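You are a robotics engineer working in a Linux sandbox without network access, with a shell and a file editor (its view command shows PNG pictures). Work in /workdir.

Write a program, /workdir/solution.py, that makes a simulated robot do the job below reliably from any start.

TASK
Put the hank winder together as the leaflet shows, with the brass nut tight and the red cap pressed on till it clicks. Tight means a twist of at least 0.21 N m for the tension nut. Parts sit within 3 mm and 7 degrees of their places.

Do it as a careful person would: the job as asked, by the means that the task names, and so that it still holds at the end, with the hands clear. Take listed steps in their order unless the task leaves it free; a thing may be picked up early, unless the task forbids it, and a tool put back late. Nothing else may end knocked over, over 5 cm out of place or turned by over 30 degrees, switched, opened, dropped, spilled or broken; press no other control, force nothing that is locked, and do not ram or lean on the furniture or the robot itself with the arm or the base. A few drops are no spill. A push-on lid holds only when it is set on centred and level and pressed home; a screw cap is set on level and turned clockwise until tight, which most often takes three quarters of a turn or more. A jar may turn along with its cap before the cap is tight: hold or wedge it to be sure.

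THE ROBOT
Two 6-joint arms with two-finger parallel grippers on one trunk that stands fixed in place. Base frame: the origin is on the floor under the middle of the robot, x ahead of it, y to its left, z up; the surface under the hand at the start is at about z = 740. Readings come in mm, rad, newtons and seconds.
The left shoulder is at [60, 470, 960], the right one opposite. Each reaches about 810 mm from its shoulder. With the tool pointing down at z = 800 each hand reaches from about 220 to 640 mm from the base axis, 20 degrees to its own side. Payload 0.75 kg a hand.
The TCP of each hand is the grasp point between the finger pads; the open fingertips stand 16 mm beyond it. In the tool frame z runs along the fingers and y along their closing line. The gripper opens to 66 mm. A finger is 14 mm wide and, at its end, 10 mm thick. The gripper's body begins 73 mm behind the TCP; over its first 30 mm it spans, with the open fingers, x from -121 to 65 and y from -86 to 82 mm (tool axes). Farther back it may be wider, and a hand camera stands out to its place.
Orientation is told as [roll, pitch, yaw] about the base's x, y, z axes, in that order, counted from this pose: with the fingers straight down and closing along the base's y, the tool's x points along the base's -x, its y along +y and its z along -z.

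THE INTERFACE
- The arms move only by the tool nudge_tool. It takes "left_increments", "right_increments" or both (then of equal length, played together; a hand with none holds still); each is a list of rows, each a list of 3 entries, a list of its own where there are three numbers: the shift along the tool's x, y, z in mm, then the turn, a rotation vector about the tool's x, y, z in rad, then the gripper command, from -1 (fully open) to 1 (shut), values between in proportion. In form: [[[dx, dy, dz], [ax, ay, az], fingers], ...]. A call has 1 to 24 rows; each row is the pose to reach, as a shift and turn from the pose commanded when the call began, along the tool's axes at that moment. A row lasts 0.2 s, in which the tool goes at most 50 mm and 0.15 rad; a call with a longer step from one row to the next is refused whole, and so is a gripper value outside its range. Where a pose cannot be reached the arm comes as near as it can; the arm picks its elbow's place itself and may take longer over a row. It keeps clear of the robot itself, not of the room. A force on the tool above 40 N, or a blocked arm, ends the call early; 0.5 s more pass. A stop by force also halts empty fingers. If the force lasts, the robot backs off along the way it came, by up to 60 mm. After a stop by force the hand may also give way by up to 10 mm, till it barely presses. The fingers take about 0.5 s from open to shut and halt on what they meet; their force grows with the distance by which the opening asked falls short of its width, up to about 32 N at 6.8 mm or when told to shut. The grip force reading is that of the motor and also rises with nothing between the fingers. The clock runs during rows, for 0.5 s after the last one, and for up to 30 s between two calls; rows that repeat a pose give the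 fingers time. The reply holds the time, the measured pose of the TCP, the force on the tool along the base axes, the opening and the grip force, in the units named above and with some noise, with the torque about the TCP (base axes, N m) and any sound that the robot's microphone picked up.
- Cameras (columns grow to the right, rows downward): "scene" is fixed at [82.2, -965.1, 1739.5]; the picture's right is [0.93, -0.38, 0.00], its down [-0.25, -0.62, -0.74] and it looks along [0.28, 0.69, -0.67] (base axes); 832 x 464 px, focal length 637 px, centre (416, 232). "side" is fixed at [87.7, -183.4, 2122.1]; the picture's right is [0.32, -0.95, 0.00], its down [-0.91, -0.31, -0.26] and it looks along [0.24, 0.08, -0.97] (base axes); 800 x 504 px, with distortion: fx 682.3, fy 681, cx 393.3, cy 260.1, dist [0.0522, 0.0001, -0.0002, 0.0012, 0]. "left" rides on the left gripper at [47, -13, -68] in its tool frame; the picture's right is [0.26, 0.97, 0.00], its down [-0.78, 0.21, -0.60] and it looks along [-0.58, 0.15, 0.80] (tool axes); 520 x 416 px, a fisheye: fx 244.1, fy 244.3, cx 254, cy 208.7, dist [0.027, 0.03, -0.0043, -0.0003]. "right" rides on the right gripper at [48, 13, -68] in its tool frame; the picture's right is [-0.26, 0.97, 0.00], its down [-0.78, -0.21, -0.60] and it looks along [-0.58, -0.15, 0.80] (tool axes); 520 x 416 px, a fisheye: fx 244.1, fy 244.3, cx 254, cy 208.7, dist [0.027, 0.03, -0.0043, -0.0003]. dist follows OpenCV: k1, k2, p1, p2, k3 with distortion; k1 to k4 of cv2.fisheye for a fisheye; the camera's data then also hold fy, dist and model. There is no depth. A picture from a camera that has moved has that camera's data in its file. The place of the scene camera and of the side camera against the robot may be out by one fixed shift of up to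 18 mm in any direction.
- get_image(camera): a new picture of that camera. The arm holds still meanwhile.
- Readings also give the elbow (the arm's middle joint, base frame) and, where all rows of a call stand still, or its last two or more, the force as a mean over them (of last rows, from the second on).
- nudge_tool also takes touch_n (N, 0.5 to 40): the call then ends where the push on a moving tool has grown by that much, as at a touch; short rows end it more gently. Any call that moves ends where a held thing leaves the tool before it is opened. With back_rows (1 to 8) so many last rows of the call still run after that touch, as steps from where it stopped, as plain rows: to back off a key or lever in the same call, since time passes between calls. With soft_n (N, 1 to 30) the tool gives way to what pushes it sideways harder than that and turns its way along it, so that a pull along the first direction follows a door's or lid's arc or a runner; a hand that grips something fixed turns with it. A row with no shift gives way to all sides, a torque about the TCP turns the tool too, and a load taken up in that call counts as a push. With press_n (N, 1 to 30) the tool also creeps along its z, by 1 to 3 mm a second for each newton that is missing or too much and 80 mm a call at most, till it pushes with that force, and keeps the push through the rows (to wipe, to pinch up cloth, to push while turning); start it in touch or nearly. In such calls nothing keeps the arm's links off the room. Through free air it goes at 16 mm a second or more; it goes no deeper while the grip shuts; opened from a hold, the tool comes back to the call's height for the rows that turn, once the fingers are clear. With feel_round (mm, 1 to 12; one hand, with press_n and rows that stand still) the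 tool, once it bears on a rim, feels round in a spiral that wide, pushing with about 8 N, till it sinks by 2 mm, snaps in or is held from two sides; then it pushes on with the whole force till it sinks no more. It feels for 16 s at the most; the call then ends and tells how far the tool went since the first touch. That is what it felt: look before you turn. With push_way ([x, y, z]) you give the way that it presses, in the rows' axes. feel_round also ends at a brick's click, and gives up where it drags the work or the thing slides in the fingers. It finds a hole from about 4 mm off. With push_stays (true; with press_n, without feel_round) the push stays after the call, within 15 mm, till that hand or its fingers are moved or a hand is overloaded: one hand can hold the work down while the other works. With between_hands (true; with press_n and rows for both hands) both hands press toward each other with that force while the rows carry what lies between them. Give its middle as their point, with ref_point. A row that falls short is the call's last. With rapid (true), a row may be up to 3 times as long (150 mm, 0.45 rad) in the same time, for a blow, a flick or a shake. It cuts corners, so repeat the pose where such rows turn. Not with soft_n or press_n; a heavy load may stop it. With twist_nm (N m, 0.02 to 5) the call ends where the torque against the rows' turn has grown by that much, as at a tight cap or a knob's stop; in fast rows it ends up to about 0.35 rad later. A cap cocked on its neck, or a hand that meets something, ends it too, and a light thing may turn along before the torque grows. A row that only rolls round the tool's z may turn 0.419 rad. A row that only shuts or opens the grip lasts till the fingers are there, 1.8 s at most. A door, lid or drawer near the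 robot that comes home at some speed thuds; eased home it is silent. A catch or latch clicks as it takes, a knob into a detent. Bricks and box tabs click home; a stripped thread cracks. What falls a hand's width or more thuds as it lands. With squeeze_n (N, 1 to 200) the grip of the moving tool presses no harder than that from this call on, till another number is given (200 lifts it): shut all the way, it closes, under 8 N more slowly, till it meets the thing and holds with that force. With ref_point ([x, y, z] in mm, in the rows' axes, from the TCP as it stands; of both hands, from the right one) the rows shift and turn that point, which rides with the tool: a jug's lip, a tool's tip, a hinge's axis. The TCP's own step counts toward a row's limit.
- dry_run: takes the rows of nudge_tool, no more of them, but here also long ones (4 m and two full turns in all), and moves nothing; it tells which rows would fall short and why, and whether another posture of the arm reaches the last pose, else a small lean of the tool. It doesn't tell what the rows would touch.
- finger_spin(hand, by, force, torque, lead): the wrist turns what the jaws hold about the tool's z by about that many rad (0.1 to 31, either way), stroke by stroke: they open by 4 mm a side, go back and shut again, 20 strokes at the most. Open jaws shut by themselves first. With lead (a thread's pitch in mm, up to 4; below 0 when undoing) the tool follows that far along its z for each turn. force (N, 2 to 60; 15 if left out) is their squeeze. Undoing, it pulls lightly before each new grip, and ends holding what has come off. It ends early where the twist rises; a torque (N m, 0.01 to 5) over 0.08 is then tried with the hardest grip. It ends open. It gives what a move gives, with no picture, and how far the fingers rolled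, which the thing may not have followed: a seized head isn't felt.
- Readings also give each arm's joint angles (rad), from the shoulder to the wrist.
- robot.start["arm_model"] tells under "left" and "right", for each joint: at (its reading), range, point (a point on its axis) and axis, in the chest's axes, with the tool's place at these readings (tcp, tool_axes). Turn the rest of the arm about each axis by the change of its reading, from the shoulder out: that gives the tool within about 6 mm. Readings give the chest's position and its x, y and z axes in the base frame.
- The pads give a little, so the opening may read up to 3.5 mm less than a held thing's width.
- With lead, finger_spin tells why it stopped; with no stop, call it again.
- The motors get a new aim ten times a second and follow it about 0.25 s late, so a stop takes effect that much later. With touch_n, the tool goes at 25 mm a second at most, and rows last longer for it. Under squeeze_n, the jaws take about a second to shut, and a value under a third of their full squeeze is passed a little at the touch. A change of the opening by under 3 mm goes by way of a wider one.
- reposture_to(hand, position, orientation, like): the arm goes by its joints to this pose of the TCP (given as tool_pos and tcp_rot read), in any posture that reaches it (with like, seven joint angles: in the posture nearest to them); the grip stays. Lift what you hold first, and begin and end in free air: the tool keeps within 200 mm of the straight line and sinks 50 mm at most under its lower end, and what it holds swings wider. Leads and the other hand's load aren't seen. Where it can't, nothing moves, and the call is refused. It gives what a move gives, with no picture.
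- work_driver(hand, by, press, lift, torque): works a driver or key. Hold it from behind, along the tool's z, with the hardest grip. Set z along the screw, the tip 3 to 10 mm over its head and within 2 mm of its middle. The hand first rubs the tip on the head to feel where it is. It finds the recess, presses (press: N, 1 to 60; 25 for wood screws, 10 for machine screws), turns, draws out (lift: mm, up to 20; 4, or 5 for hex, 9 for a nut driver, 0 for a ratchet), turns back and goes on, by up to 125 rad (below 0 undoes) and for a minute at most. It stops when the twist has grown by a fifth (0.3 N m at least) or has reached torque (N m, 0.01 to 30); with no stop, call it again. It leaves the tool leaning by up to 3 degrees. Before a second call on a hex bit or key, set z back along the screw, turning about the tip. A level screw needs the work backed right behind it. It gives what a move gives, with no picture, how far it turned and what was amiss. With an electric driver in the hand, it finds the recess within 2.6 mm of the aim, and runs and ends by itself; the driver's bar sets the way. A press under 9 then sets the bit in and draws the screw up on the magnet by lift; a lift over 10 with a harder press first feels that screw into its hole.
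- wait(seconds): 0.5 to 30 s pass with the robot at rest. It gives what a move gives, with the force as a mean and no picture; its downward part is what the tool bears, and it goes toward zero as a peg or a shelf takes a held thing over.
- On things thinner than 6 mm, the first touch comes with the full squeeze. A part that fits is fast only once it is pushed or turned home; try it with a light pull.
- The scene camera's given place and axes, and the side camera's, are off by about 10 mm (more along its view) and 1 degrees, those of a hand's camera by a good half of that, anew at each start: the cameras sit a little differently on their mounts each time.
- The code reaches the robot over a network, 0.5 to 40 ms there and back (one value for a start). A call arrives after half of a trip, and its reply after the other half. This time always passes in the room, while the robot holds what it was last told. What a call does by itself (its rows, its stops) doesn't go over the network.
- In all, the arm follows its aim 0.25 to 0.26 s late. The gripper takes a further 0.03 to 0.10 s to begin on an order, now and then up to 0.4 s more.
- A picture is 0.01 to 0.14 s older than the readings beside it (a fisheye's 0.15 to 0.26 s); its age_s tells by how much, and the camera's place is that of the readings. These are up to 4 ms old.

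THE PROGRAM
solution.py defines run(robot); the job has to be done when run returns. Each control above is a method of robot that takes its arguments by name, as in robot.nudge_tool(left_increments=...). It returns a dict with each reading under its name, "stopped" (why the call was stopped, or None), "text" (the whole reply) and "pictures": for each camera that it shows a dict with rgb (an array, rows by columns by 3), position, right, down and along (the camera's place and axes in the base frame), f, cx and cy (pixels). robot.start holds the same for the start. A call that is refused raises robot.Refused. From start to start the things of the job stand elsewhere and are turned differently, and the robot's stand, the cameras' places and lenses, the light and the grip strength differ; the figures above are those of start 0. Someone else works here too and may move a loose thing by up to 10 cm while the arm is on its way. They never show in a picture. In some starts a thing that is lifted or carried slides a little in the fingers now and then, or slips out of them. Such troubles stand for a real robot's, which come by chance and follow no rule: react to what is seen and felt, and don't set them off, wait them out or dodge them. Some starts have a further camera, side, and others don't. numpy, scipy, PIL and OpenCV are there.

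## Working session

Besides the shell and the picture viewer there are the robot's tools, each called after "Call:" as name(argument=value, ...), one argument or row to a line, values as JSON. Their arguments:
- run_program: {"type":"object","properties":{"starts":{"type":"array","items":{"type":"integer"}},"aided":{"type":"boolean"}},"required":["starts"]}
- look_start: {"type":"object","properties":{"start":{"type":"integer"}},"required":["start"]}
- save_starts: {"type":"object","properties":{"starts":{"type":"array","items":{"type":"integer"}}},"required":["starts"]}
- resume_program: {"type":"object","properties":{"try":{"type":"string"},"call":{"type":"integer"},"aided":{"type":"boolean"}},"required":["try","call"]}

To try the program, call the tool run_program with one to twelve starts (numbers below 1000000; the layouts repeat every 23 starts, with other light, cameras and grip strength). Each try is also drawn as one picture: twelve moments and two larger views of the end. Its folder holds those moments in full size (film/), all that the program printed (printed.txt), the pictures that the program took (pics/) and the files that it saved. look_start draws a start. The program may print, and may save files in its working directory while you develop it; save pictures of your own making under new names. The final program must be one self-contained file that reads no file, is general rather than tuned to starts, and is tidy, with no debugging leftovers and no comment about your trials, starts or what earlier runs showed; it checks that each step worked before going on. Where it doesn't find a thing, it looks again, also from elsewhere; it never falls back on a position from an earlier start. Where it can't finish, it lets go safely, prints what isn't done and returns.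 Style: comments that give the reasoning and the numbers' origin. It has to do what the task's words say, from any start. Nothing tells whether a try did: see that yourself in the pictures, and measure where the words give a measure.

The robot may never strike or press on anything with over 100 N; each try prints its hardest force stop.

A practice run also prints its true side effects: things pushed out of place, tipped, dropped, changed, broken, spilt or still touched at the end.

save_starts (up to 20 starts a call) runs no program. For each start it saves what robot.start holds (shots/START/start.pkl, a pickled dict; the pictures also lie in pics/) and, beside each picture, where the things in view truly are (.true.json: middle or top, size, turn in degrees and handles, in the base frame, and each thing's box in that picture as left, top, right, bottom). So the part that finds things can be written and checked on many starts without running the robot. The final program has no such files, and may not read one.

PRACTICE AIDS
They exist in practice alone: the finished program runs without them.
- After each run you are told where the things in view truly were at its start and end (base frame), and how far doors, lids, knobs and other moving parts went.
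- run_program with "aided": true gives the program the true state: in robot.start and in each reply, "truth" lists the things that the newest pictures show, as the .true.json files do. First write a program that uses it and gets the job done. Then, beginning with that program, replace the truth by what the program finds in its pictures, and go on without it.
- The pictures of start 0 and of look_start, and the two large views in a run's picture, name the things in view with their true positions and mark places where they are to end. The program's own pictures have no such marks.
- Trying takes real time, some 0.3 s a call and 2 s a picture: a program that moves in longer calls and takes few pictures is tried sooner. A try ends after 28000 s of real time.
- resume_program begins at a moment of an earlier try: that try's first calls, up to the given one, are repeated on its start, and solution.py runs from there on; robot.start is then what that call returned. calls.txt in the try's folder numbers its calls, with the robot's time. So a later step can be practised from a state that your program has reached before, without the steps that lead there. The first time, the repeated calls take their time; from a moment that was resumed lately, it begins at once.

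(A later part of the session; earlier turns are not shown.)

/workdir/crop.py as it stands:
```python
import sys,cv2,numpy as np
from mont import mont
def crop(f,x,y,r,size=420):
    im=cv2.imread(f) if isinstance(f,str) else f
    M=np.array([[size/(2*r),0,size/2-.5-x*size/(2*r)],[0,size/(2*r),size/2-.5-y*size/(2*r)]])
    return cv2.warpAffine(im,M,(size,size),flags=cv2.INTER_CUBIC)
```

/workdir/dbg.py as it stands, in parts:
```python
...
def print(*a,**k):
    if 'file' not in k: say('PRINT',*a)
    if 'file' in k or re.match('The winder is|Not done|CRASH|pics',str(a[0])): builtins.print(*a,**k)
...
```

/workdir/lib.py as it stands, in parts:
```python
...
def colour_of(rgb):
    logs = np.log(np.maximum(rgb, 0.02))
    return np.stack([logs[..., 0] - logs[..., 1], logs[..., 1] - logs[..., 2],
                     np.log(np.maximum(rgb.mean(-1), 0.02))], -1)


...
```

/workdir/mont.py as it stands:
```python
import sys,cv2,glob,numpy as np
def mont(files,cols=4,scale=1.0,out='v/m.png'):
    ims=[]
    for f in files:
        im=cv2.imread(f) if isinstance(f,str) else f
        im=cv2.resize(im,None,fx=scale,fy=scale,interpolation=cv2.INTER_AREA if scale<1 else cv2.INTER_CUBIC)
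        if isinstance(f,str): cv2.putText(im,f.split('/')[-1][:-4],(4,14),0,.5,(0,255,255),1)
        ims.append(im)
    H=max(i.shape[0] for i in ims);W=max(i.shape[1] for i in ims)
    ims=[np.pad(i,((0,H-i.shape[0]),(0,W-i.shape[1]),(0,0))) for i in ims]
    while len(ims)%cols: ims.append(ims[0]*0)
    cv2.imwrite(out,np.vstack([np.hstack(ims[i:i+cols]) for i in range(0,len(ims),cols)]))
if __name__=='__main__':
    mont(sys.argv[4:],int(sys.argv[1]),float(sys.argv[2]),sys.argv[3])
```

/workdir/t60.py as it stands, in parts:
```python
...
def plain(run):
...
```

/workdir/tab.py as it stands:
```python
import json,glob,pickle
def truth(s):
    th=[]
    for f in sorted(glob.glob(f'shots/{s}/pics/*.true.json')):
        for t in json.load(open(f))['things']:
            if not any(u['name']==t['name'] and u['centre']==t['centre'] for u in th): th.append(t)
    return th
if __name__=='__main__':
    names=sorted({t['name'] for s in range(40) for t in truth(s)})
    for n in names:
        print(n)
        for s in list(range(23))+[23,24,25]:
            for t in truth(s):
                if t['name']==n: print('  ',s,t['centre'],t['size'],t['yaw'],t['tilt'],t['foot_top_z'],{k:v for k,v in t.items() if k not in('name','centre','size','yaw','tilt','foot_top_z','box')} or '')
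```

View /workdir/v/m.png

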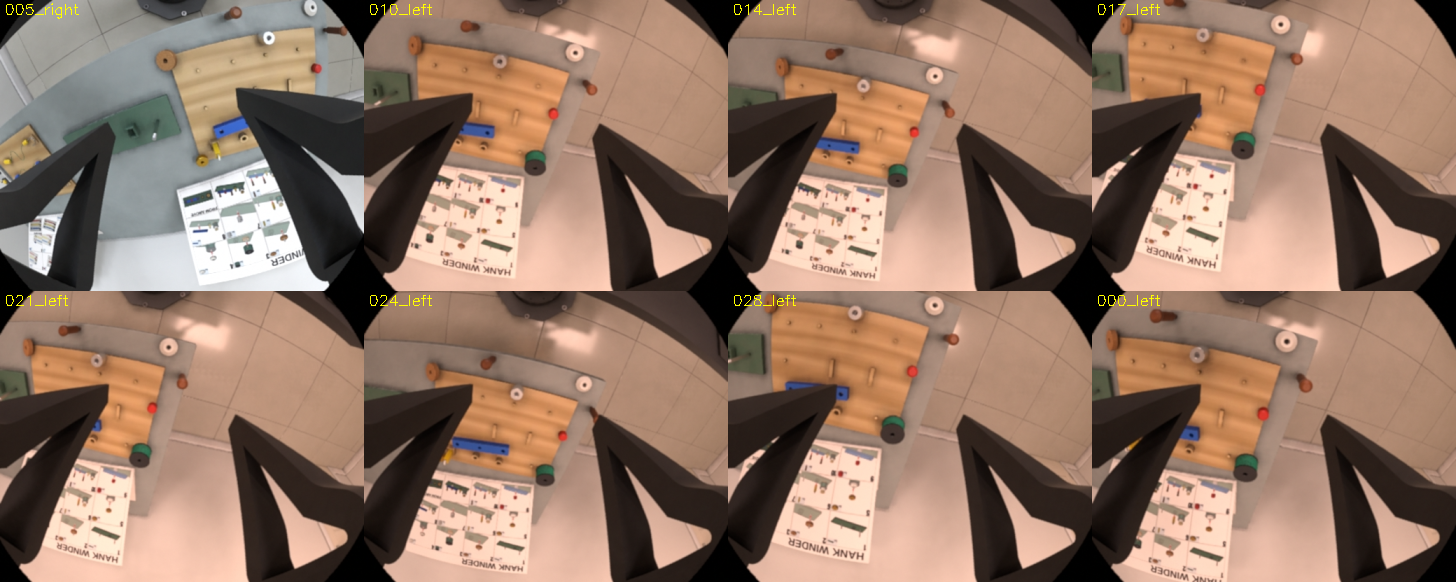

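```bash
cd /workdir && ls && cat src/b_camera.py && cat t60.py
```

```text
__pycache__
bak
build.py
calv.py
cmp.py
colstat.py
crop.py
dbg.py
dev.py
e.sh
e60.py
e61.py
e62.py
e63.py
ed.py
exp1.py
exp2.py
exp3.py
exp4.py
exp5.py
exp6.py
exp7.py
exp8.py
exp9.py
exp_common.py
fr.py
ident1.py
ident2.py
ident3.py
ih.py
kin.py
lay.py
lib.py
mc.py
mc2.py
mem.log
mem.sh
mont.py
off.py
pics
reg.py
reg2.py
reg3.py
resume.py
runs
s.sh
shots
solution.py
src
st.py
st2.py
start0
t.py
t10.py
t11.py
t12.py
t13.py
t14.py
t15.py
t16.py
t17.py
t18.py
t19.py
t2.py
t20.py
t21.py
t22.py
t23.py
t24.py
t25.py
t26.py
t27.py
t28.py
t3.py
t30.py
t31.py
t32.py
t33.py
t34.py
t35.py
t36.py
t37.py
t38.py
t4.py
t40.py
t41.py
t42.py
t43.py
t44.py
t45.py
t46.py
t47.py
t48.py
t49.py
t5.py
t50.py
t51.py
t52.py
t53.py
t54.py
t55.py
t56.py
t57.py
t58.py
t6.py
t60.py
t61.py
t62.py
t63.py
t64.py
t65.py
t7.py
t8.py
t9.py
tab.py
tr.sh
v
vis.py
# ------------------------------------------------------------------------------------------------ pictures
# A colour is (ln R/G, ln G/B, ln brightness), all against the table's, so neither the light nor a camera's cast
# or exposure changes it.

TABLE_COLOUR, WOOD, GREEN = np.array([[0, 0, 0], [0.22, 0.30, 0.0], [-0.20, 0.13, -0.42]])


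def colour_of(rgb):
    logs = np.log(np.maximum(rgb, 0.02))
    return np.stack([logs[..., 0] - logs[..., 1], logs[..., 1] - logs[..., 2],
                     np.log(np.maximum(rgb.mean(-1), 0.02))], -1)


def rgb_of(colour):
    rgb = np.exp([colour[0], 0, -colour[1]])
    return rgb / rgb.mean()


def sample(image, uv):
    """The image at pixel positions of any shape, interpolated."""
    count = uv.size // 2
    rows = np.resize(uv.astype(np.float32), (count // 1024 + 1, 1024, 2))  # cv2.remap takes no very long rows
    values = cv2.remap(image, rows, None, cv2.INTER_LINEAR, borderMode=cv2.BORDER_REPLICATE)
    return values.reshape((-1,) + image.shape[2:])[:count].reshape(uv.shape[:-1] + image.shape[2:])


class View:
    """One hand camera picture, with the joint angles and the opening it was taken at."""

    LENS_RIM = 268  # px from the centre; the fisheye's picture is black beyond

    def __init__(self, hand, picture):
        self.hand, self.q, self.width, self.raw = hand, hand.q, hand.width, picture["rgb"]
        self.focal = np.array([picture["f"], picture["fy"]])
        self.centre = np.array([picture["cx"], picture["cy"]])
        self.dist = np.r_[picture["dist"][::-1], 1]
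        camera = frame(np.asarray(picture["right"]), picture["along"], picture["position"])
        self.read_mount = inv(forward(hand.side, self.q)) @ camera
        self.white = np.full(3, 110.0)
        self.shaded = hand.load is not None  # between the fingers a part gets little light
        self.edges = {}
        self.locate()

    def locate(self, state=None):
        """Set the camera's pose on the tool and in the room from the calibration."""
        error = (self.hand.calibration.state if state is None else state)[self.hand.slots]
        self.mount = pose(error[12:], place_of(self.read_mount) + error[9:12]) @ at(-place_of(self.read_mount))
        self.mount = self.mount @ self.read_mount
        self.links = at(error[6:9]) @ np.array(np.broadcast_arrays(*chain(self.hand.side, self.q + error[:6])))
        self.tool = self.links[-1]
        self.camera = self.tool @ self.mount
        self.eye = place_of(self.camera)
        self.mask = None

    def project(self, points):
        local = (points - self.eye) @ self.camera[:3, :3]
        radius = np.hypot(local[..., 0], local[..., 1]) + 1e-9
        theta = np.arctan2(radius, local[..., 2])
        stretch = theta * np.polyval(self.dist, theta ** 2) / radius
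        return local[..., :2] * stretch[..., None] * self.focal + self.centre

    def rays(self, uv):
        xy = (uv - self.centre) / self.focal
        radius = theta = norm(xy) + 1e-9
        for _ in range(5):
            theta = radius / np.polyval(self.dist, theta ** 2)
        local = np.concatenate([xy * (np.sin(theta) / radius)[..., None], np.cos(theta)[..., None]], -1)
        return rotate(self.camera, local)

    def inside(self, uv):
        size = np.array(self.raw.shape[1::-1])
        return np.all((uv > 3) & (uv < size - 4), -1) & (norm(uv - self.centre) < self.LENS_RIM)

    def clear(self, uv, fingers=True):
        """Which pixels are in the picture and not on the gripper. fingers: for each pixel, which of the two count."""
        if self.mask is None:
            masks = np.zeros((2, *self.raw.shape[:2]), np.uint8)
            for side, mask in zip((1, -1), masks):
                rings = self.project(apply(self.tool, finger(FINGER_LOOK, side, self.width, 8)))
                for pair in zip(rings, rings[1:]):
                    cv2.fillConvexPoly(mask, cv2.convexHull(np.vstack(pair).round().astype(np.int32)), 255)
            self.mask = cv2.dilate(np.dstack(masks), np.ones((7, 7), np.uint8))
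        above_rail = uv[..., 1] < len(self.raw) - 44
        return self.inside(uv) & above_rail & ~((sample(self.mask, uv) > 0) & fingers).any(-1)

    def shows(self, points):
        """Which points are in the picture, not behind the fingers and not down in a cup or a socket."""
        # A line of sight that stays between the jaws passes in front of the fingers.
        outward = np.maximum(dot(points - place_of(self.tool), self.tool[:3, 1])[..., None] * (1, -1),
                             self.mount[1, 3] * np.array([1, -1]))
        shown = self.clear(self.project(points), outward > self.width / 2 + 2)
        for plate in (BOARD, BASE):
            hollows = apply(plate.pose(self.hand.calibration.state), plate.hollows[:, :3])
            for (x, y, top), radius in zip(hollows, plate.hollows[:, 3]):
                shown &= (points[..., 2] > top) | (np.hypot(points[..., 0] - x, points[..., 1] - y) > radius)
        return shown

    def locks(self, plate):
        """Which edges of the plate it has locked on, as two rows of a side and an end."""
        points = self.edges[plate][0][:, :2] if plate in self.edges else np.zeros((0, 2))
        return np.array([(sign * points > plate.half - 1).sum(0) >= 4 for sign in (1, -1)])

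    def fixes(self, plate):
        """Whether it has locked on a side and an end of the plate; the sides alone leave its place along them open."""
        return self.locks(plate).any(0).all()

    def rgb(self, uv):
        return (sample(self.raw, uv) + np.float32(1)) / self.white.astype(np.float32)

    def colour(self, uv):
        return colour_of(self.rgb(uv))

    def normals(self, points, tangents):
        """Pixel positions of edge points and the edges' normals there, to the right of the tangents."""
        uv = self.project(points)
        along = unit(self.project(points + 0.5 * tangents) - uv)
        return uv, np.stack([-along[..., 1], along[..., 0]], -1)

    def gradients(self, points, uv, normals):
        """Pixels that each point moves along its normal for each mm that it moves along x, y and z."""
        return np.stack([dot(self.project(points + 0.1 * axis) - uv, normals) / 0.1 for axis in (X, Y, Z)], -1)

    def profiles(self, uv, normals, offsets, breadth=1):
        """RGB across edges, averaged over a few pixels along them against the grain."""
        across = uv[..., None, :] + normals[..., None, :] * offsets[:, None]
        along = np.stack([-normals[..., 1], normals[..., 0]], -1)[..., None, :]
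        return sum(self.rgb(across + k * along) for k in range(-breadth, breadth + 1)) / (2 * breadth + 1)

    def balance(self):
        """Take the table as white. A camera's cast is constant, its exposure is not."""
        uv = grid(np.arange(4, self.raw.shape[1], 4), np.arange(4, self.raw.shape[0], 4))
        rays = self.rays(uv)
        spot = self.eye + rays * ((TABLE - self.eye[2]) / np.minimum(rays[:, 2:], -1e-3))
        # Only the middle of the table, in front of both arms, is sure to be neither floor nor wall.
        uv = uv[self.clear(uv) & (abs(spot[:, 0] - 465) < 175) & (abs(spot[:, 1] + 130) < 350)]
        rgb = sum(sample(self.raw, uv + step) + 1.0 for step in grid((-1, 1), (-1, 1))) / 4
        rgb = rgb[rgb.mean(-1) > 30]
        casts = self.hand.casts
        guess = np.median(casts, 0) if casts else rgb_of((-0.08, 0))  # the table is a slightly cold grey
        grey = (abs(colour_of(rgb / guess)[:, :2]).max(-1) < (0.1 if casts else 0.17)) & (rgb.mean(-1) < 190)
        if grey.sum() > 500:
            casts.append(np.median(rgb[grey] / rgb[grey].mean(-1, keepdims=True), 0))
        cast = np.median(casts, 0) if casts else guess
        colours = colour_of(rgb / cast)
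        levels = np.concatenate([colours[norm(colours[:, :2] - c[:2]) < 0.09, 2] - c[2]
                                 for c in (TABLE_COLOUR, WOOD, GREEN)])
        self.white = cast * (np.exp(np.median(levels)) if len(levels) > 50 else 110)


# ------------------------------------------------------------------------------------------------ calibration
# The readings are a few mm and degrees off. Per arm, 15 numbers explain that to about 0.2 mm: six joint offsets,
# a shift of the arm's foot and the camera's pose on its mount. They are fitted together with the places (x, y, yaw)
# of the board and the base to the outlines of these two plates in all pictures.

class Plate:
    """A flat box whose outline is its bottom edge on the side near the camera and its top edge on the far side."""

    def __init__(self, slot, size, bottom, top, colour, hollows):
        """hollows: x, y, height of the rim and radius of whatever a part's foot may be hidden in."""
        self.slots, self.half, self.hollows = slice(slot, slot + 3), np.array(size) / 2, np.array(hollows, float)
        self.bottom, self.top, self.colour = bottom, top, colour

    def pose(self, state):
        x, y, yaw = state[self.slots]
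        return pose(yaw * Z, (x, y, 0))

    def outline(self, eye):
        """Points and tangents in the plate's frame, and which of them are bottom edges."""
        rows = []
        for axis, sign in ((0, 1), (0, -1), (1, 1), (1, -1)):
            out = sign * (X, Y)[axis]
            tangent, near = np.cross(Z, out), dot(eye, out) > self.half[axis]
            middle = out * self.half[axis] + Z * (self.bottom if near else self.top)
            reach = self.half[1 - axis] - 5
            rows += [np.r_[middle + s * tangent, tangent, near] for s in np.arange(-reach, reach + 1, 6)]
        rows = np.array(rows)
        return rows[:, :3], rows[:, 3:6], rows[:, 6] > 0

    def find_edges(self, view, state, reach):
        """Where this plate's colour gives way to the table's, within reach (px) of where it is expected."""
        T = self.pose(state)
        points, tangents, near = self.outline(apply(inv(T), view.eye))
        uv, normals = view.normals(apply(T, points), rotate(T, tangents))
        seen = view.clear(uv)
        if seen.sum() < 5:
            return None
        points, near, uv, normals = points[seen], near[seen], uv[seen], normals[seen]
        offsets = np.arange(-reach - 5, reach + 5.1, 0.5)
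        rgb = view.profiles(uv, normals, offsets, 2).astype(np.float32)
        colours, level = colour_of(rgb), rgb.mean(-1)
        spread = 0.3 * np.sum(self.colour[:2] ** 2)
        plate = cv2.blur(np.exp(-norm(colours[..., :2] - self.colour[:2]) ** 2 / spread) * (level > 0.25), (5, 1))
        table = cv2.blur(np.exp(-norm(colours[..., :2]) ** 2 / spread) * (level > 0.45) * (level < 1.5), (5, 1))
        match, offsets = plate[:, :-14] * table[:, 14:], offsets[7:-7]
        # The share of the plate's colour in each pixel; the contact shadow along a bottom edge is divided out.
        weights = rgb_of(self.colour) - 1
        share = rgb @ weights / (weights @ weights) / np.where(near[:, None], level, level[:, [level.shape[1] // 2]])
        slope = -cv2.GaussianBlur(np.gradient(share, 0.5, axis=1), (0, 0), 1.5, sigmaY=1e-3)[:, 7:-7]
        best = (match * np.clip(slope, 0, 0.3) * np.exp(-0.5 * (offsets / reach) ** 2)).argmax(1)
        best, fraction = peak(slope, best)
        rows = np.arange(len(uv))
        good = (match[rows, best] > 0.3) & (slope[rows, best] > 0.08)
        found = uv + normals * (offsets[best] + 0.5 * fraction)[:, None]
        return (points[good], found[good], normals[good]) if good.sum() >= 5 else None


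def peak(values, index):
    """Climb each row of values from index to the next maximum; give its index and the sub-sample fraction."""
    def value(k):
        return np.take_along_axis(values, (index + k)[..., None], -1)[..., 0]

    for _ in range(2):
        index = np.clip(index, 2, values.shape[-1] - 3)
        index = index + (value(1) > value(0)) - (value(-1) > value(0))
    curvature = np.minimum(value(-1) - 2 * value(0) + value(1), -1e-6)
    return index, np.clip(0.5 * (value(-1) - value(1)) / curvature, -1, 1)


# The board has the line guide's holder and two cups for pegs; the base has a socket, and later the arm's two holes.
BOARD = Plate(30, (280, 340), 743.0, 749.0, WOOD, [(90, -125, 766, 16), (90, -50, 763, 9), (90, 20, 763, 9)])
BASE = Plate(33, (99.3, 309.3), 745.0, 753.3, GREEN, [(0, 52, 775, 16), (0, 0, 797, 11), (0, -130, 797, 11)])


class Calibration:
    ARM_SPREAD = np.r_[np.array([0.6, 0.6, 0.6, 2.5, 1.5, 2.5]) * DEG, 4, 4, 2, [6] * 3, [0.5 * DEG] * 3]
    PLATE_SPREAD = np.array([60, 60, 0.15])
    # What the model leaves unexplained in any one picture; it caps the weight of that picture.
    VIEW_NOISE = np.diag(np.r_[[0.25] * 3, [0.05 * DEG] * 3] ** 2)

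    def __init__(self):
        self.state = np.zeros(36)
        self.prior = self.state.copy(), np.diag(np.r_[self.ARM_SPREAD, self.ARM_SPREAD, self.PLATE_SPREAD,
                                                      self.PLATE_SPREAD] ** -2.0)
        self.information = self.prior[1]
        self.views = []

    def guess(self, plate, view):
        """First guess at a plate's place: the best fitting rectangle of its colour in a top view of the table."""
        step, best = 4, (0.45, None)
        xs, ys = np.arange(150, 850, step), np.arange(-800, 700, step)
        inner, outer = (tuple(int(n) for n in (2 * plate.half[::-1] + rim) / step) for rim in (0, 40))
        for yaw in np.arange(-15, 16, 5) * DEG:
            spots = apply(about(Z, yaw), grid(xs, ys, [plate.top])).reshape(len(xs), len(ys), 3)
            uv = view.project(spots)
            colours = view.colour(uv)
            match = (norm(colours[..., :2] - plate.colour[:2]) < 0.13) & (colours[..., 2] > -0.9)
            match = (match & view.inside(uv)).astype(np.float32)
            within, around = (cv2.boxFilter(match, -1, size, normalize=False) for size in (inner, outer))
            score = (2 * within - around) / np.prod(inner)
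            if plate is BOARD:  # this kit's board lies to the left of the base; another kit lies to its right
                score[spots[..., 1] < self.state[BASE.slots][1]] = 0
            if score.max() > best[0]:
                best = score.max(), np.r_[spots.reshape(-1, 3)[score.argmax(), :2], yaw]
        if best[1] is not None:
            self.state[plate.slots] = self.prior[0][plate.slots] = best[1]
            self.loosen(plate, 15)

    def terms(self, view, plate, state):
        """A picture's edge residuals, their slopes by the camera's pose, and that pose's slopes by the state."""
        points, found, normals = view.edges[plate]
        T = plate.pose(state)
        points = apply(T, points)
        uv = view.project(points)
        slopes = view.gradients(points, uv, normals)
        units = np.hypot(1, norm(slopes))  # px when far, mm when near: there the plates' rounded edges limit it
        by_camera = -np.hstack([slopes, np.cross(points - view.eye, slopes)]) / units[:, None]
        axes = np.array([link[:3, :3] @ axis for link, axis in zip(view.links, JOINT_AXES)])
        by_arm = np.zeros((6, 15))
        by_arm[:, :6] = np.hstack([np.cross(axes, view.eye - place_of(view.links[:6])), axes]).T
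        by_arm[:3, 6:9] = np.eye(3)
        by_arm[:3, 9:12] = by_arm[3:, 12:] = view.tool[:3, :3]
        by_state = np.zeros((6, len(state)))
        by_state[:, view.hand.slots] = by_arm
        swing = np.cross(Z, view.eye - place_of(T))
        by_state[:, plate.slots] = -np.array([[*X, 0, 0, 0], [*Y, 0, 0, 0], [*swing, *Z]]).T
        return dot(uv - found, normals) / units, by_camera, by_state

    def adjust(self, views, state, prior, scale, rounds):
        """Gauss-Newton steps; residuals beyond scale count less and less."""
        for _ in range(rounds):
            information, slope = prior[1].copy(), prior[1] @ (state - prior[0])
            for view in views:
                view.locate(state)
                for plate in view.edges:
                    residuals, by_camera, by_state = self.terms(view, plate, state)
                    doubt = (1 + (residuals / scale) ** 2) ** (1 if scale > 4 else 2)
                    weighted = by_camera.T * 0.3 / (scale ** 2 * doubt)
                    cap = by_state.T @ inv(np.eye(6) + weighted @ by_camera @ self.VIEW_NOISE)
                    information += cap @ weighted @ by_camera @ by_state
                    slope += cap @ weighted @ residuals
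            state = state - np.linalg.solve(information, slope)
        for view in views:
            view.locate(state)
        return state, information

    def add(self, view, reach, plates=(BOARD, BASE)):
        """Lock a picture onto the plates, searching ever more narrowly from reach (px), and refit.

        view.edges is left with the plates that it has locked on.
        """
        state = self.state
        for width, scale in ((45, 12), (30, 6), (16, 3), (8, 1.5), (4, 0.7), (3, 0.6)):
            if width <= reach:
                found = {plate: plate.find_edges(view, state, width) for plate in plates}
                view.edges = {plate: edges for plate, edges in found.items() if edges}
                state, information = self.adjust([view], state, (self.state, self.information), scale, 3)
        locked = [plate for plate in view.edges if np.sum(abs(self.terms(view, plate, state)[0]) < 0.6)
                  > max(12, 0.5 * len(view.edges[plate][0]))]
        if len(locked) == len(view.edges):
            self.state, self.information = state, information
        else:
            view.locate()
            self.add(view, reach, locked)

    def refine(self, view):
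        """Fit anew to all pictures so far, which undoes early guesses. Only while the plates are still untouched."""
        if view.edges:
            self.views.append(view)
            self.state, self.information = self.adjust(self.views, self.state, self.prior, 0.7, 2)

    def loosen(self, plate, shift):
        """The plates lie loose on the table: allow that one has slid by about shift since it was last seen."""
        spread = np.zeros(len(self.state))
        spread[plate.slots] = shift, shift, shift / 200
        self.information = inv(inv(self.information) + np.diag(spread ** 2))
from off import *
import json,glob,os
mounts=None
def plain(run):
    global mounts
    if mounts is None:
        L=pickle.load(open('runs/031_start1049/log.pkl','rb'))[0]; mounts={d['side']:d['read_mount'] for d in L}
    cal=Calibration(); hs={s:FakeHand(s,cal) for s in SHOULDER}; V=[]
    for f in [f for f in sorted(glob.glob(f'runs/{run}/pics/*.json')) if not f.split('/')[-1].startswith('000') and 'true' not in f][:19]:
        d=json.load(open(f)); h=hs[f[:-5].split('_')[-1]]; d['rgb']=cv2.imread(f[:-4]+'png')[...,::-1].copy()
        h.q=inverse(h.side,frame(np.asarray(d['right']),d['along'],d['position'])@inv(mounts[h.side])); h.width=66
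        v=View(h,d); v.balance(); V.append(v)
    return V,cal
def dbg(run):
    LOG=pickle.load(open(f'runs/{run}/log.pkl','rb'))[0][:19]; cal=Calibration(); hs={s:FakeHand(s,cal) for s in SHOULDER}; V=[]
    for d in LOG:
        v=View.__new__(View); v.__dict__.update(d); v.raw=d['raw'] if 'raw' in d else cv2.imdecode(d['png'],1); v.hand=hs[d['side']]; v.edges={}; v.shaded=False; v.locate(); V.append(v)
    return V,cal
def cnt(v,p):
    P=v.edges[p][0][:,:2] if p in v.edges else np.zeros((0,2))
    return np.array([(s*P>p.half-1).sum(0) for s in(1,-1)]).ravel()
if __name__=='__main__':
  for run in sys.argv[2:]:
    run=run.split('/')[-1]; s=int(run.split('start')[1])%23
    try: V,cal=dbg(run) if os.path.exists(f'runs/{run}/log.pkl') else plain(run)
    except Exception as e: print(run,'skip',repr(e)[:50]); continue
    k=next(i for i,v in enumerate(V) if v.hand.side=='left')
    a,b=V[0],V[k]
    cal.guess(BASE,a); cal.add(a,45,(BASE,)); o=f'{run[4:]} L{s} k{k} base {cnt(a,BASE)}'
    b.locate(); cal.guess(BOARD,b); g=cal.state[30:32].copy(); cal.add(b,45,(BOARD,)); o+=f' board {cnt(b,BOARD)}'+('' if b.locks(BOARD).all() and a.fixes(BASE) else ' !!!!')
    for v in(a,b): cal.add(v,45); cal.refine(v); o+=f' {cnt(v,BOARD).sum()}/{cnt(v,BASE).sum()}'
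    g=cal.state[30:].copy(); n=0
    if int(sys.argv[1]):
        for v in V[k+1:]: v.locate(); cal.add(v,45); cal.refine(v); n+=not v.edges
    t=next(t for t in truth(s) if t['name']=='winder parts board')
    print(o,'first',(g[:2]-t['centre'][:2]).round(),'end',(cal.state[30:32]-t['centre'][:2]).round(),'rel',(cal.state[30:32]-cal.state[33:35]).round(),'unlocked',n,flush=True)
```

```bash
cd /workdir && cat off.py && cat > t66.py <<'E'
from t60 import *
for run in sys.argv[1:]:
    run=run.split('/')[-1]
    try: V,cal=plain(run)
    except Exception as e: print(run,'skip',repr(e)[:60]); continue
    o=run
    for side in ('right','left'):
        h=next(v.hand for v in V if v.hand.side==side)
        c=colour_of(np.array(h.casts))[:,:2] if h.casts else np.zeros((0,2))
        o+=f' {side} n={len(c)} first {c[0].round(2) if len(c) else None} med {np.median(c,0).round(2) if len(c) else None} sd {c.std(0).round(3) if len(c) else None}'
    print(o,flush=True)
E
python t66.py runs/040_* runs/039_*; ls runs | wc -l; ls runs | cut -c1-3 | sort | uniq -c | tr '\n' ' '; ls shots | wc -l
```

```text
import pickle,sys
import lib
from lib import *
from mont import mont
from crop import crop
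from calv import grid as drawgrid
np.set_printoptions(precision=2,suppress=True,linewidth=170)
class FakeHand:
    def __init__(s,side,cal): s.load=None; s.side=side; s.calibration=cal; s.casts=[]; s.slots=slice(0,15) if side=='left' else slice(15,30)
    tool_at=Hand.tool_at; joints_for=Hand.joints_for
def load(run):
    LOG,state=pickle.load(open(f'runs/{run}/log.pkl','rb'))[:2]; cal=Calibration(); cal.state=state; hs={s:FakeHand(s,cal) for s in SHOULDER}; V=[]
    for d in LOG:
        v=View.__new__(View); v.__dict__.update(d); v.raw=d['raw'] if 'raw' in d else cv2.imdecode(d['png'],1); v.hand=hs[d['side']]; v.edges={}; v.shaded=bool(d.get('load')); v.locate(); V.append(v)
    return V,cal,hs
def plane(v,T,u,w,ur,wr,k,gamma=.6,step=10):
    U,W=np.meshgrid(np.arange(*ur,1/k),np.arange(wr[1],wr[0],-1/k)); P=apply(T,(U[...,None]*u+W[...,None]*w).reshape(-1,3)).reshape(U.shape+(3,))
    im=sample(v.raw,v.project(P))[...,::-1]; im=(255*(im/255.)**gamma).astype(np.uint8)
    return drawgrid(im,ur[0],-wr[1],k,step,ysign=-1)
from tab import truth
def gauge(cal,s):
    th={t['name']:t for t in truth(s)}; b=th['winder parts board']
    return BOARD.pose(cal.state)@inv(pose((b['yaw']+90)*DEG*Z,(*b['centre'][:2],0)))
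def loadold(s):
    fn=f'v/old{s}.pkl'
    import os
    if not os.path.exists(fn):
        log,pics=pickle.load(open(f'runs/006_start{s}/log.pkl','rb')); cal=Calibration(); hs={k:FakeHand(k,cal) for k in SHOULDER}; W=[]; found=False
        for p in [p for p in pics if p['cam']=='right']+[p for p in pics if p['cam']=='left']:
            h=hs[p['cam']]; h.q=inverse(h.side,read_pose(p['state'],h.side)); h.width=p['state'][h.side+'_width']; v=View(h,p); v.balance(); W.append(v)
            if not found: found=cal.find_plates(v)
            if found and h.width>60: cal.add(v,True)
        os.makedirs(f'runs/old_start{s}',exist_ok=True)
        pickle.dump(([dict({k:getattr(v,k) for k in('q','width','raw','focal','centre','dist','read_mount','white')},side=v.hand.side,tag='') for v in W if v.width>60],cal.state),open(f'runs/old_start{s}/log.pkl','wb')); open(fn,'w')
    return load(f'old_start{s}')
NAMES={'cork drag washer':WASHER,'feed spool':SPOOL,'tension cone':CONE,'line guide':GUIDE,'arm bush':BUSH,'winding arm':ARM,'hank peg':PEG,'tension nut':NUT,'spindle cap':CAP}
def overlay(v,shape,T,size=200,r=None,text=''):
    c=apply(T,shape.middle); uv=v.project(c); r=244/norm(v.eye-c)*(r or max(shape.radius,shape.height/2)*1.35+8); im=crop(v.raw[...,::-1].copy(),*uv,r,size)
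    e=shape.edges; eye=apply(inv(T),v.eye); a,b=(dot(eye-e[:,:3],e[:,k:k+3])>.05*norm(eye-shape.middle)*(e[:,15]>0) for k in(6,9)); m=((a!=b)|a&(e[:,15]>0))&shape.unhidden(e[:,:3],eye)
    W=apply(T,e[m,:3]); U=v.project(W)
    for u,ok in zip((U-uv)*size/(2*r)+size/2-.5,v.shows(W)): cv2.circle(im,(int(u[0]*16),int(u[1]*16)),12,(255,0,255) if ok else (0,128,0),-1,cv2.LINE_AA,4)
    cv2.putText(im,text,(2,12),0,.42,(0,255,255)); return im
def best_views(V,c,n=3):
    W=sorted([v for v in V if v.clear(v.project(c+15*np.vstack([np.eye(3),-np.eye(3)]))).all()],key=lambda v:norm(v.eye-c)); out=[]
    for v in W:
        if len(out)<n and all(angle(v.eye-c,w.eye-c)>.3 for w in out): out.append(v)
    return out
def getrun(s): return load(f'008_start{s}') if s in(0,22) else loadold(s)
import glob as _g
def getrun(s):
    r=[f.split('/')[1] for f in sorted(_g.glob(f'runs/*_start{s}/log.pkl')) if not f.startswith(('runs/old','runs/00') ) or f.startswith(('runs/008','runs/009'))]
    for run in r[::-1]:
        try:
            o=load(run)
            if len(o[0])>=15: return o
        except Exception: pass
    return loadold(s)
def loadat(run):
    """views located with the state that followed them"""
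    V,cal,hs=load(run); S=[v.state for v in V[1:]]+[cal.state]
    for v,s in zip(V,S): v.after=s; v.locate(s)
    return V,cal,hs
SH={s.name:s for s in NAMES.values()}
def inhand(v):
    name,gt,T0=v.load; shape=SH[name]
    G=np.array([at(BITE+sh)@about(Y,t*DEG)@at(-BITE)@inv(gt) for sh in [(0,0,0)]+[(x,0,z) for x in(-4,4) for z in(-4,4)] for t in(0,-12,12,-28,28)])
    return shape,Fit(shape,[v],v.tool@G,(4,3,2,1.2,.8),(6,.5,6,.015,.3,.015),v.tool)
040_start5023 right n=10 first [-0.04  0.  ] med [-0.03 -0.  ] sd [0. 0.] left n=5 first [-0.05 -0.  ] med [-0.05 -0.01] sd [0. 0.]
040_start5024 right n=10 first [-0.07 -0.05] med [-0.07 -0.05] sd [0.   0.01] left n=7 first [-0.09 -0.07] med [-0.09 -0.08] sd [0. 0.]
040_start5025 right n=10 first [-0.11 -0.03] med [-0.11 -0.03] sd [0. 0.] left n=9 first [-0.09  0.  ] med [-0.09  0.  ] sd [0. 0.]
040_start5026 right n=9 first [-0.12 -0.04] med [-0.12 -0.04] sd [0. 0.] left n=6 first [-0.17 -0.07] med [-0.17 -0.07] sd [0. 0.]
040_start5028 right n=8 first [-0.09  0.03] med [-0.09  0.03] sd [0. 0.] left n=4 first [-0.11  0.  ] med [-0.11 -0.  ] sd [0. 0.]
040_start5029 right n=8 first [0.   0.08] med [0.   0.08] sd [0. 0.] left n=7 first [-0.02  0.05] med [-0.02  0.04] sd [0. 0.]
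040_start5030 right n=1 first [-0.05 -0.01] med [-0.05 -0.01] sd [0. 0.] left n=0 first None med None sd None
040_start5031 right n=8 first [-0.06  0.02] med [-0.05  0.02] sd [0.   0.01] left n=6 first [-0.08 -0.01] med [-0.08 -0.02] sd [0.   0.01]
040_start5032 right n=10 first [0.02 0.06] med [0.02 0.06] sd [0. 0.] left n=6 first [0.   0.05] med [0.   0.05] sd [0. 0.]
040_start5033 right n=9 first [-0.09  0.  ] med [-0.09  0.  ] sd [0.   0.01] left n=4 first [-0.07  0.01] med [-0.08  0.01] sd [0. 0.]
040_start5034 right n=11 first [-0.09 -0.03] med [-0.09 -0.03] sd [0. 0.] left n=6 first [-0.06 -0.03] med [-0.06 -0.03] sd [0. 0.]
040_start5035 right n=10 first [-0.04  0.02] med [-0.04  0.01] sd [0. 0.] left n=6 first [-0.02  0.04] med [-0.01  0.04] sd [0. 0.]
039_start5012 right n=10 first [-0.02  0.04] med [-0.02  0.04] sd [0. 0.] left n=7 first [-0.01  0.03] med [-0.01  0.03] sd [0. 0.]
039_start5013 right n=9 first [-0.05 -0.01] med [-0.05 -0.01] sd [0. 0.] left n=5 first [-0.03  0.03] med [-0.03  0.03] sd [0. 0.]
039_start5014 right n=10 first [-0.1  -0.08] med [-0.1  -0.08] sd [0.01 0.  ] left n=8 first [-0.08 -0.06] med [-0.08 -0.06] sd [0.01 0.  ]
039_start5015 right n=9 first [-0.06  0.01] med [-0.05  0.01] sd [0. 0.] left n=7 first [-0.09  0.01] med [-0.09  0.01] sd [0. 0.]
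039_start5016 right n=10 first [-0.04  0.03] med [-0.04  0.02] sd [0. 0.] left n=6 first [-0.03  0.03] med [-0.03  0.03] sd [0.01 0.01]
039_start5017 right n=10 first [-0.08  0.  ] med [-0.07  0.  ] sd [0. 0.] left n=7 first [-0.06  0.02] med [-0.06  0.02] sd [0. 0.]
039_start5018 right n=9 first [-0.09  0.03] med [-0.09  0.03] sd [0. 0.] left n=6 first [-0.08  0.04] med [-0.08  0.04] sd [0.   0.01]
039_start5019 right n=9 first [-0.09 -0.03] med [-0.09 -0.03] sd [0. 0.] left n=9 first [-0.07 -0.03] med [-0.07 -0.03] sd [0. 0.]
039_start5020 right n=10 first [-0.07  0.01] med [-0.07  0.01] sd [0.01 0.  ] left n=5 first [-0.06  0.05] med [-0.06  0.05] sd [0.01 0.  ]
039_start5021 right n=10 first [-0.08 -0.06] med [-0.08 -0.06] sd [0. 0.] left n=5 first [-0.08 -0.08] med [-0.08 -0.08] sd [0. 0.]
039_start5022 right n=10 first [-0.06 -0.06] med [-0.06 -0.06] sd [0. 0.] left n=9 first [-0.05 -0.03] med [-0.05 -0.03] sd [0. 0.]
039_start5027 right n=10 first [0.   0.07] med [0.   0.07] sd [0. 0.] left n=6 first [0.01 0.06] med [0.01 0.06] sd [0. 0.]
270
      1 003       1 004       1 005       4 006       1 007       2 008      11 009       2 010       1 011       1 012       1 013       2 014       3 015      12 016      12 017      12 018      12 019       1 020       1 021       1 022      12 023      12 024      12 025      12 026      12 027      12 028      12 029       1 030      12 031      12 032      12 033      12 034      12 035      12 036       1 037       6 038      12 039      12 040 40
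```

```bash
cd /workdir && grep -n "balance\|casts" src/*.py; sed -n 1,200p src/e_room.py
```

```text
src/b_camera.py:129:    def balance(self):
src/b_camera.py:138:        casts = self.hand.casts
src/b_camera.py:139:        guess = np.median(casts, 0) if casts else rgb_of((-0.08, 0))  # the table is a slightly cold grey
src/b_camera.py:140:        grey = (abs(colour_of(rgb / guess)[:, :2]).max(-1) < (0.1 if casts else 0.17)) & (rgb.mean(-1) < 190)
src/b_camera.py:142:            casts.append(np.median(rgb[grey] / rgb[grey].mean(-1, keepdims=True), 0))
src/b_camera.py:143:        cast = np.median(casts, 0) if casts else guess
src/d_hand.py:32:        self.casts = []
src/d_hand.py:228:        view.balance()
# ------------------------------------------------------------------------------------------------ the room

BOARD_TOP, BASE_TOP, TALLEST = 749.0, 754.0, 816.0
# On the base, in its frame: place and height of the tip.
FEED_SPINDLE, ARM_SPINDLE, SOCKET = np.array([[0, 115, 834.6], [0, -65, 810.6], [0, 52, 774.0]])
STACKS = (FEED_SPINDLE, (WASHER, SPOOL, CONE, NUT)), (SOCKET, (GUIDE,)), (ARM_SPINDLE, (BUSH, ARM, CAP))
NUT_THREAD = 7.2  # how far above its seat the nut rests on the thread before it is turned
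SURE = 17  # a fit's score over three pictures: 20 or more for a part, under 15 for a shadow or a fitting
PAPER = Paint((-0.05, 0.2), (-0.15, 0.1), (0.35, 2.0))


def groundness(colours):
    table = np.exp(-0.5 * (norm(colours[..., :2]) / 0.03) ** 2) * (abs(colours[..., 2]) < 0.35)
    return np.maximum(table, np.maximum(*(norm(colours[..., :2] - c[:2]) < 0.1 for c in (WOOD, GREEN))))


def disc(size):
    return cv2.getStructuringElement(cv2.MORPH_ELLIPSE if size > 3 else cv2.MORPH_RECT, (size, size))


def post(x, y, top, radius):
    points = block((-radius, -radius, top), (radius, radius, top), 1)
    return points[norm(points[:, :2]) <= radius] + (x, y, 0)


def slab(x, y, top, half_x, half_y):
    return block((x - half_x, y - half_y, top), (x + half_x, y + half_y, top), 1.3)


def board_fittings():
    """The board's locating pins, rails, peg cups and the line guide's holder, in its frame."""
    pins = (-95, -120), (-95, -45), (-95, 30), (-95, 115), (-10, -125), (85, 115)
    return np.vstack([post(x, y, 755, 3) for x, y in pins] + [slab(-10, y, 757, 20, 4) for y in (-5, 85)]
                     + [post(90, y, 764, 11) for y in (-50, 20)] + [slab(90, -125, 765, 16, 13)])


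def gripper_body():
    """Points on the rail, the cameras and the wrist, in tool axes, some 4 mm larger than measured."""
    return np.vstack([block((-37, -82, -102), (37, 82, -72), 9), block((35, -32, -100), (72, 32, -60), 9),
                      block((-124, -32, -142), (-60, 32, -92), 12), block((-45, -45, -240), (50, 45, -110), 25)])


@lru_cache(maxsize=32)
def gripper_fingers(width):
    """Points on both fingers, close enough together to notice a spindle.

    They include the room that the fingers' broad roots sweep as they shut on a part that is 14 to 18 mm narrower.
    """
    rings = np.concatenate([finger(FINGER_BULK, side, width, 5) for side in (1, -1)]
                           + [finger(FINGER_BULK, side, max(width - 16, 0), 5)[:13:2] for side in (1, -1)])
    between = (rings + np.roll(rings, 1, 1)) / 2
    return np.concatenate([rings, between[:, (1, 2, 5, 6)]], 1).reshape(-1, 3)


BODY = gripper_body()
DECK = slab(130, 0, 838, 34, 650)  # the robot's own, which carries both arms: up to x = 160 and z = 833, and a margin


class Heights:
    """The height of whatever stands on the table, on a 2 mm grid."""

    CORNER, STEP, SIZE = np.array([100.0, -900.0]), 2.0, (450, 800)

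    def __init__(self, z=None):
        self.z = np.full(self.SIZE, TABLE, np.float32) if z is None else z

    def cells(self, points):
        index = ((points[..., :2] - self.CORNER) / self.STEP + 0.5).astype(int)
        return np.clip(index[..., 0], 0, self.SIZE[0] - 1), np.clip(index[..., 1], 0, self.SIZE[1] - 1)

    def plus(self, *clouds):
        z = self.z.copy()
        for points in clouds:
            np.maximum.at(z, self.cells(points), points[:, 2])
        return Heights(z)

    def widened(self, margin, operation=cv2.dilate):
        return Heights(operation(self.z, disc(2 * round(margin / self.STEP) + 1)))

    def under(self, points):
        return self.z[self.cells(points)]

    def gap(self, poses, points):
        """For each pose, how far the lowest of the points is above what is under it."""
        gaps = [np.zeros(0)]
        for first in range(0, len(poses), 100):
            moved = apply(poses[first:first + 100], points)
            gaps.append((moved[..., 2] - self.under(moved)).min(1))
        return np.concatenate(gaps)


def votes(views, points, tests, on_table=None):
    """For each colour test, the share of the pictures in which each point looks that colour; near ones count more.

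    Floor and leaflet are pale as well, so a picture has a say on paleness only if its line of sight ends on_table.
    """
    totals, weights = np.zeros((len(tests), len(points))), np.full((len(tests), len(points)), 0.15)
    for view in views:
        uv = view.project(points)
        weight = view.clear(uv) * np.minimum(250 / norm(points - view.eye), 1) ** 3
        seen = np.nonzero(weight > 0.08)[0]
        colours = view.colour(uv[seen])
        behind = view.eye + (points[seen] - view.eye) * ((TABLE - view.eye[2]) / (points[seen, 2:] - view.eye[2]))
        for k, test in enumerate(tests):
            say = weight[seen] * (on_table(behind) if test is paleness else 1)
            totals[k, seen] += say * test(colours)
            weights[k, seen] += say
    return totals / weights


def find_leaflet(views):
    """Pose of the middle of the leaflet's foot, 420 mm wide: paper behind that line and none in front of it."""
    xs, ys, best = np.arange(450, 900, 4), np.arange(-700, 500, 4), (0.3, None)
    paper = votes(views, grid(xs, ys, [TABLE]), [PAPER]).reshape(len(xs), len(ys))
    for yaw in np.arange(-18, 19, 1.5) * DEG:
        spots = apply(about(Z, yaw), grid(xs, ys, [TABLE]))
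        turned = sample(paper, (spots[:, 1::-1] - (ys[0], xs[0])) / 4).reshape(paper.shape)
        strip = cv2.blur(turned, (420 // 4, 3))
        score = (strip[4:] - strip[:-4]).ravel()
        if score.max() > best[0]:
            best = score.max(), pose(yaw * Z, spots[score.argmax() + 2 * len(ys)])
    return best[1]


def find_table(views, board):
    """The table's near edge (x) and left edge (y), going outward across the board, whose middle is given.

    In some lights the floor to the left looks half like the table. In doubt the table is taken to go on there, so
    that no part is left out of the search.
    """
    xs, ys = board[0] + np.arange(120, -400, -4), board[1] + np.arange(-120, 400, 4)
    ground = votes(views, grid(xs, ys, [TABLE]), [groundness]).reshape(len(xs), len(ys))
    rows, columns = (np.percentile(ground, 88, axis) for axis in (1, 0))
    return xs[np.cumsum(rows - 0.5).argmax()], ys[np.cumsum(columns - 0.4).argmax()]


def leaflet_points(foot):
    """The sheet leans back 134 mm on its way up to 265 mm; it is taken 8 mm nearer and 25 mm wider on either side."""
    points = block((-8, -235, 0), (200, 235, 0), 1.3)
    points[:, 2] = np.minimum((points[:, 0] + 10) * 265 / 134, 275)
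    return apply(foot, points)


class Part:
    def __init__(self, shape):
        self.shape = shape
        self.pose = None  # unknown until it is found
        self.last_seen = None
        self.views = []  # the pictures that show it where it lies now
        self.fitted = False  # in its place on the winder
        self.failed = []  # the tool poses at which taking it has not worked

    @property
    def middle(self):
        return apply(self.pose, self.shape.middle)

    def lose(self, spot):
        """It has to be found anew, first round spot."""
        self.pose, self.fitted, self.last_seen = None, False, spot


def telling_views(views, spot, count=3):
    """The nearest pictures that show spot well and from clearly different directions."""
    around = spot + 12 * np.vstack([np.eye(3), -np.eye(3)])
    shown = {view: view.clear(view.project(around)).mean() for view in views}
    chosen = []
    for view in sorted(views, key=lambda view: norm(view.eye - spot) / (shown[view] + 0.01) ** 2):
        if shown[view] > 0.6 and all(angle(view.eye - spot, other.eye - spot) > 15 * DEG for other in chosen):
            chosen.append(view)
    return chosen[:count]


class Room:
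    def __init__(self, calibration):
        self.calibration = calibration
        self.parts = [Part(shape) for shape in (WASHER, SPOOL, CONE, NUT, GUIDE, BUSH, ARM, CAP, PEG, PEG)]
        self.leaflet = self.near_edge = self.left_edge = None
        self.fixtures, self.mapped_base = Heights(), np.eye(4)

    @property
    def board(self):
        return BOARD.pose(self.calibration.state)

    @property
    def base(self):
        return BASE.pose(self.calibration.state)

    def map_fixtures(self):
        """Everything but the parts. Until the leaflet is found, a long one is assumed close behind the board."""
        for part in self.parts:
            if part.fitted:  # it has gone along with the base
                part.pose = self.base @ inv(self.mapped_base) @ part.pose
        self.mapped_base = self.base
        on_board = np.vstack([slab(0, 0, BOARD_TOP, *BOARD.half), board_fittings()])
        on_base = np.vstack([slab(0, 0, BASE_TOP, *BASE.half), post(*FEED_SPINDLE, 4), post(*ARM_SPINDLE, 4),
                             slab(*SOCKET, 16, 13), slab(0, -400, 800, 250, 170)])  # the last is the other kit
        feet = [self.leaflet] if self.leaflet is not None else [
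            at((self.board[0, 3] + 170, y, TABLE)) for y in (-400, 0, 400)]
        self.fixtures = Heights().plus(apply(self.board, on_board), apply(self.base, on_base), DECK,
                                       *map(leaflet_points, feet))
```

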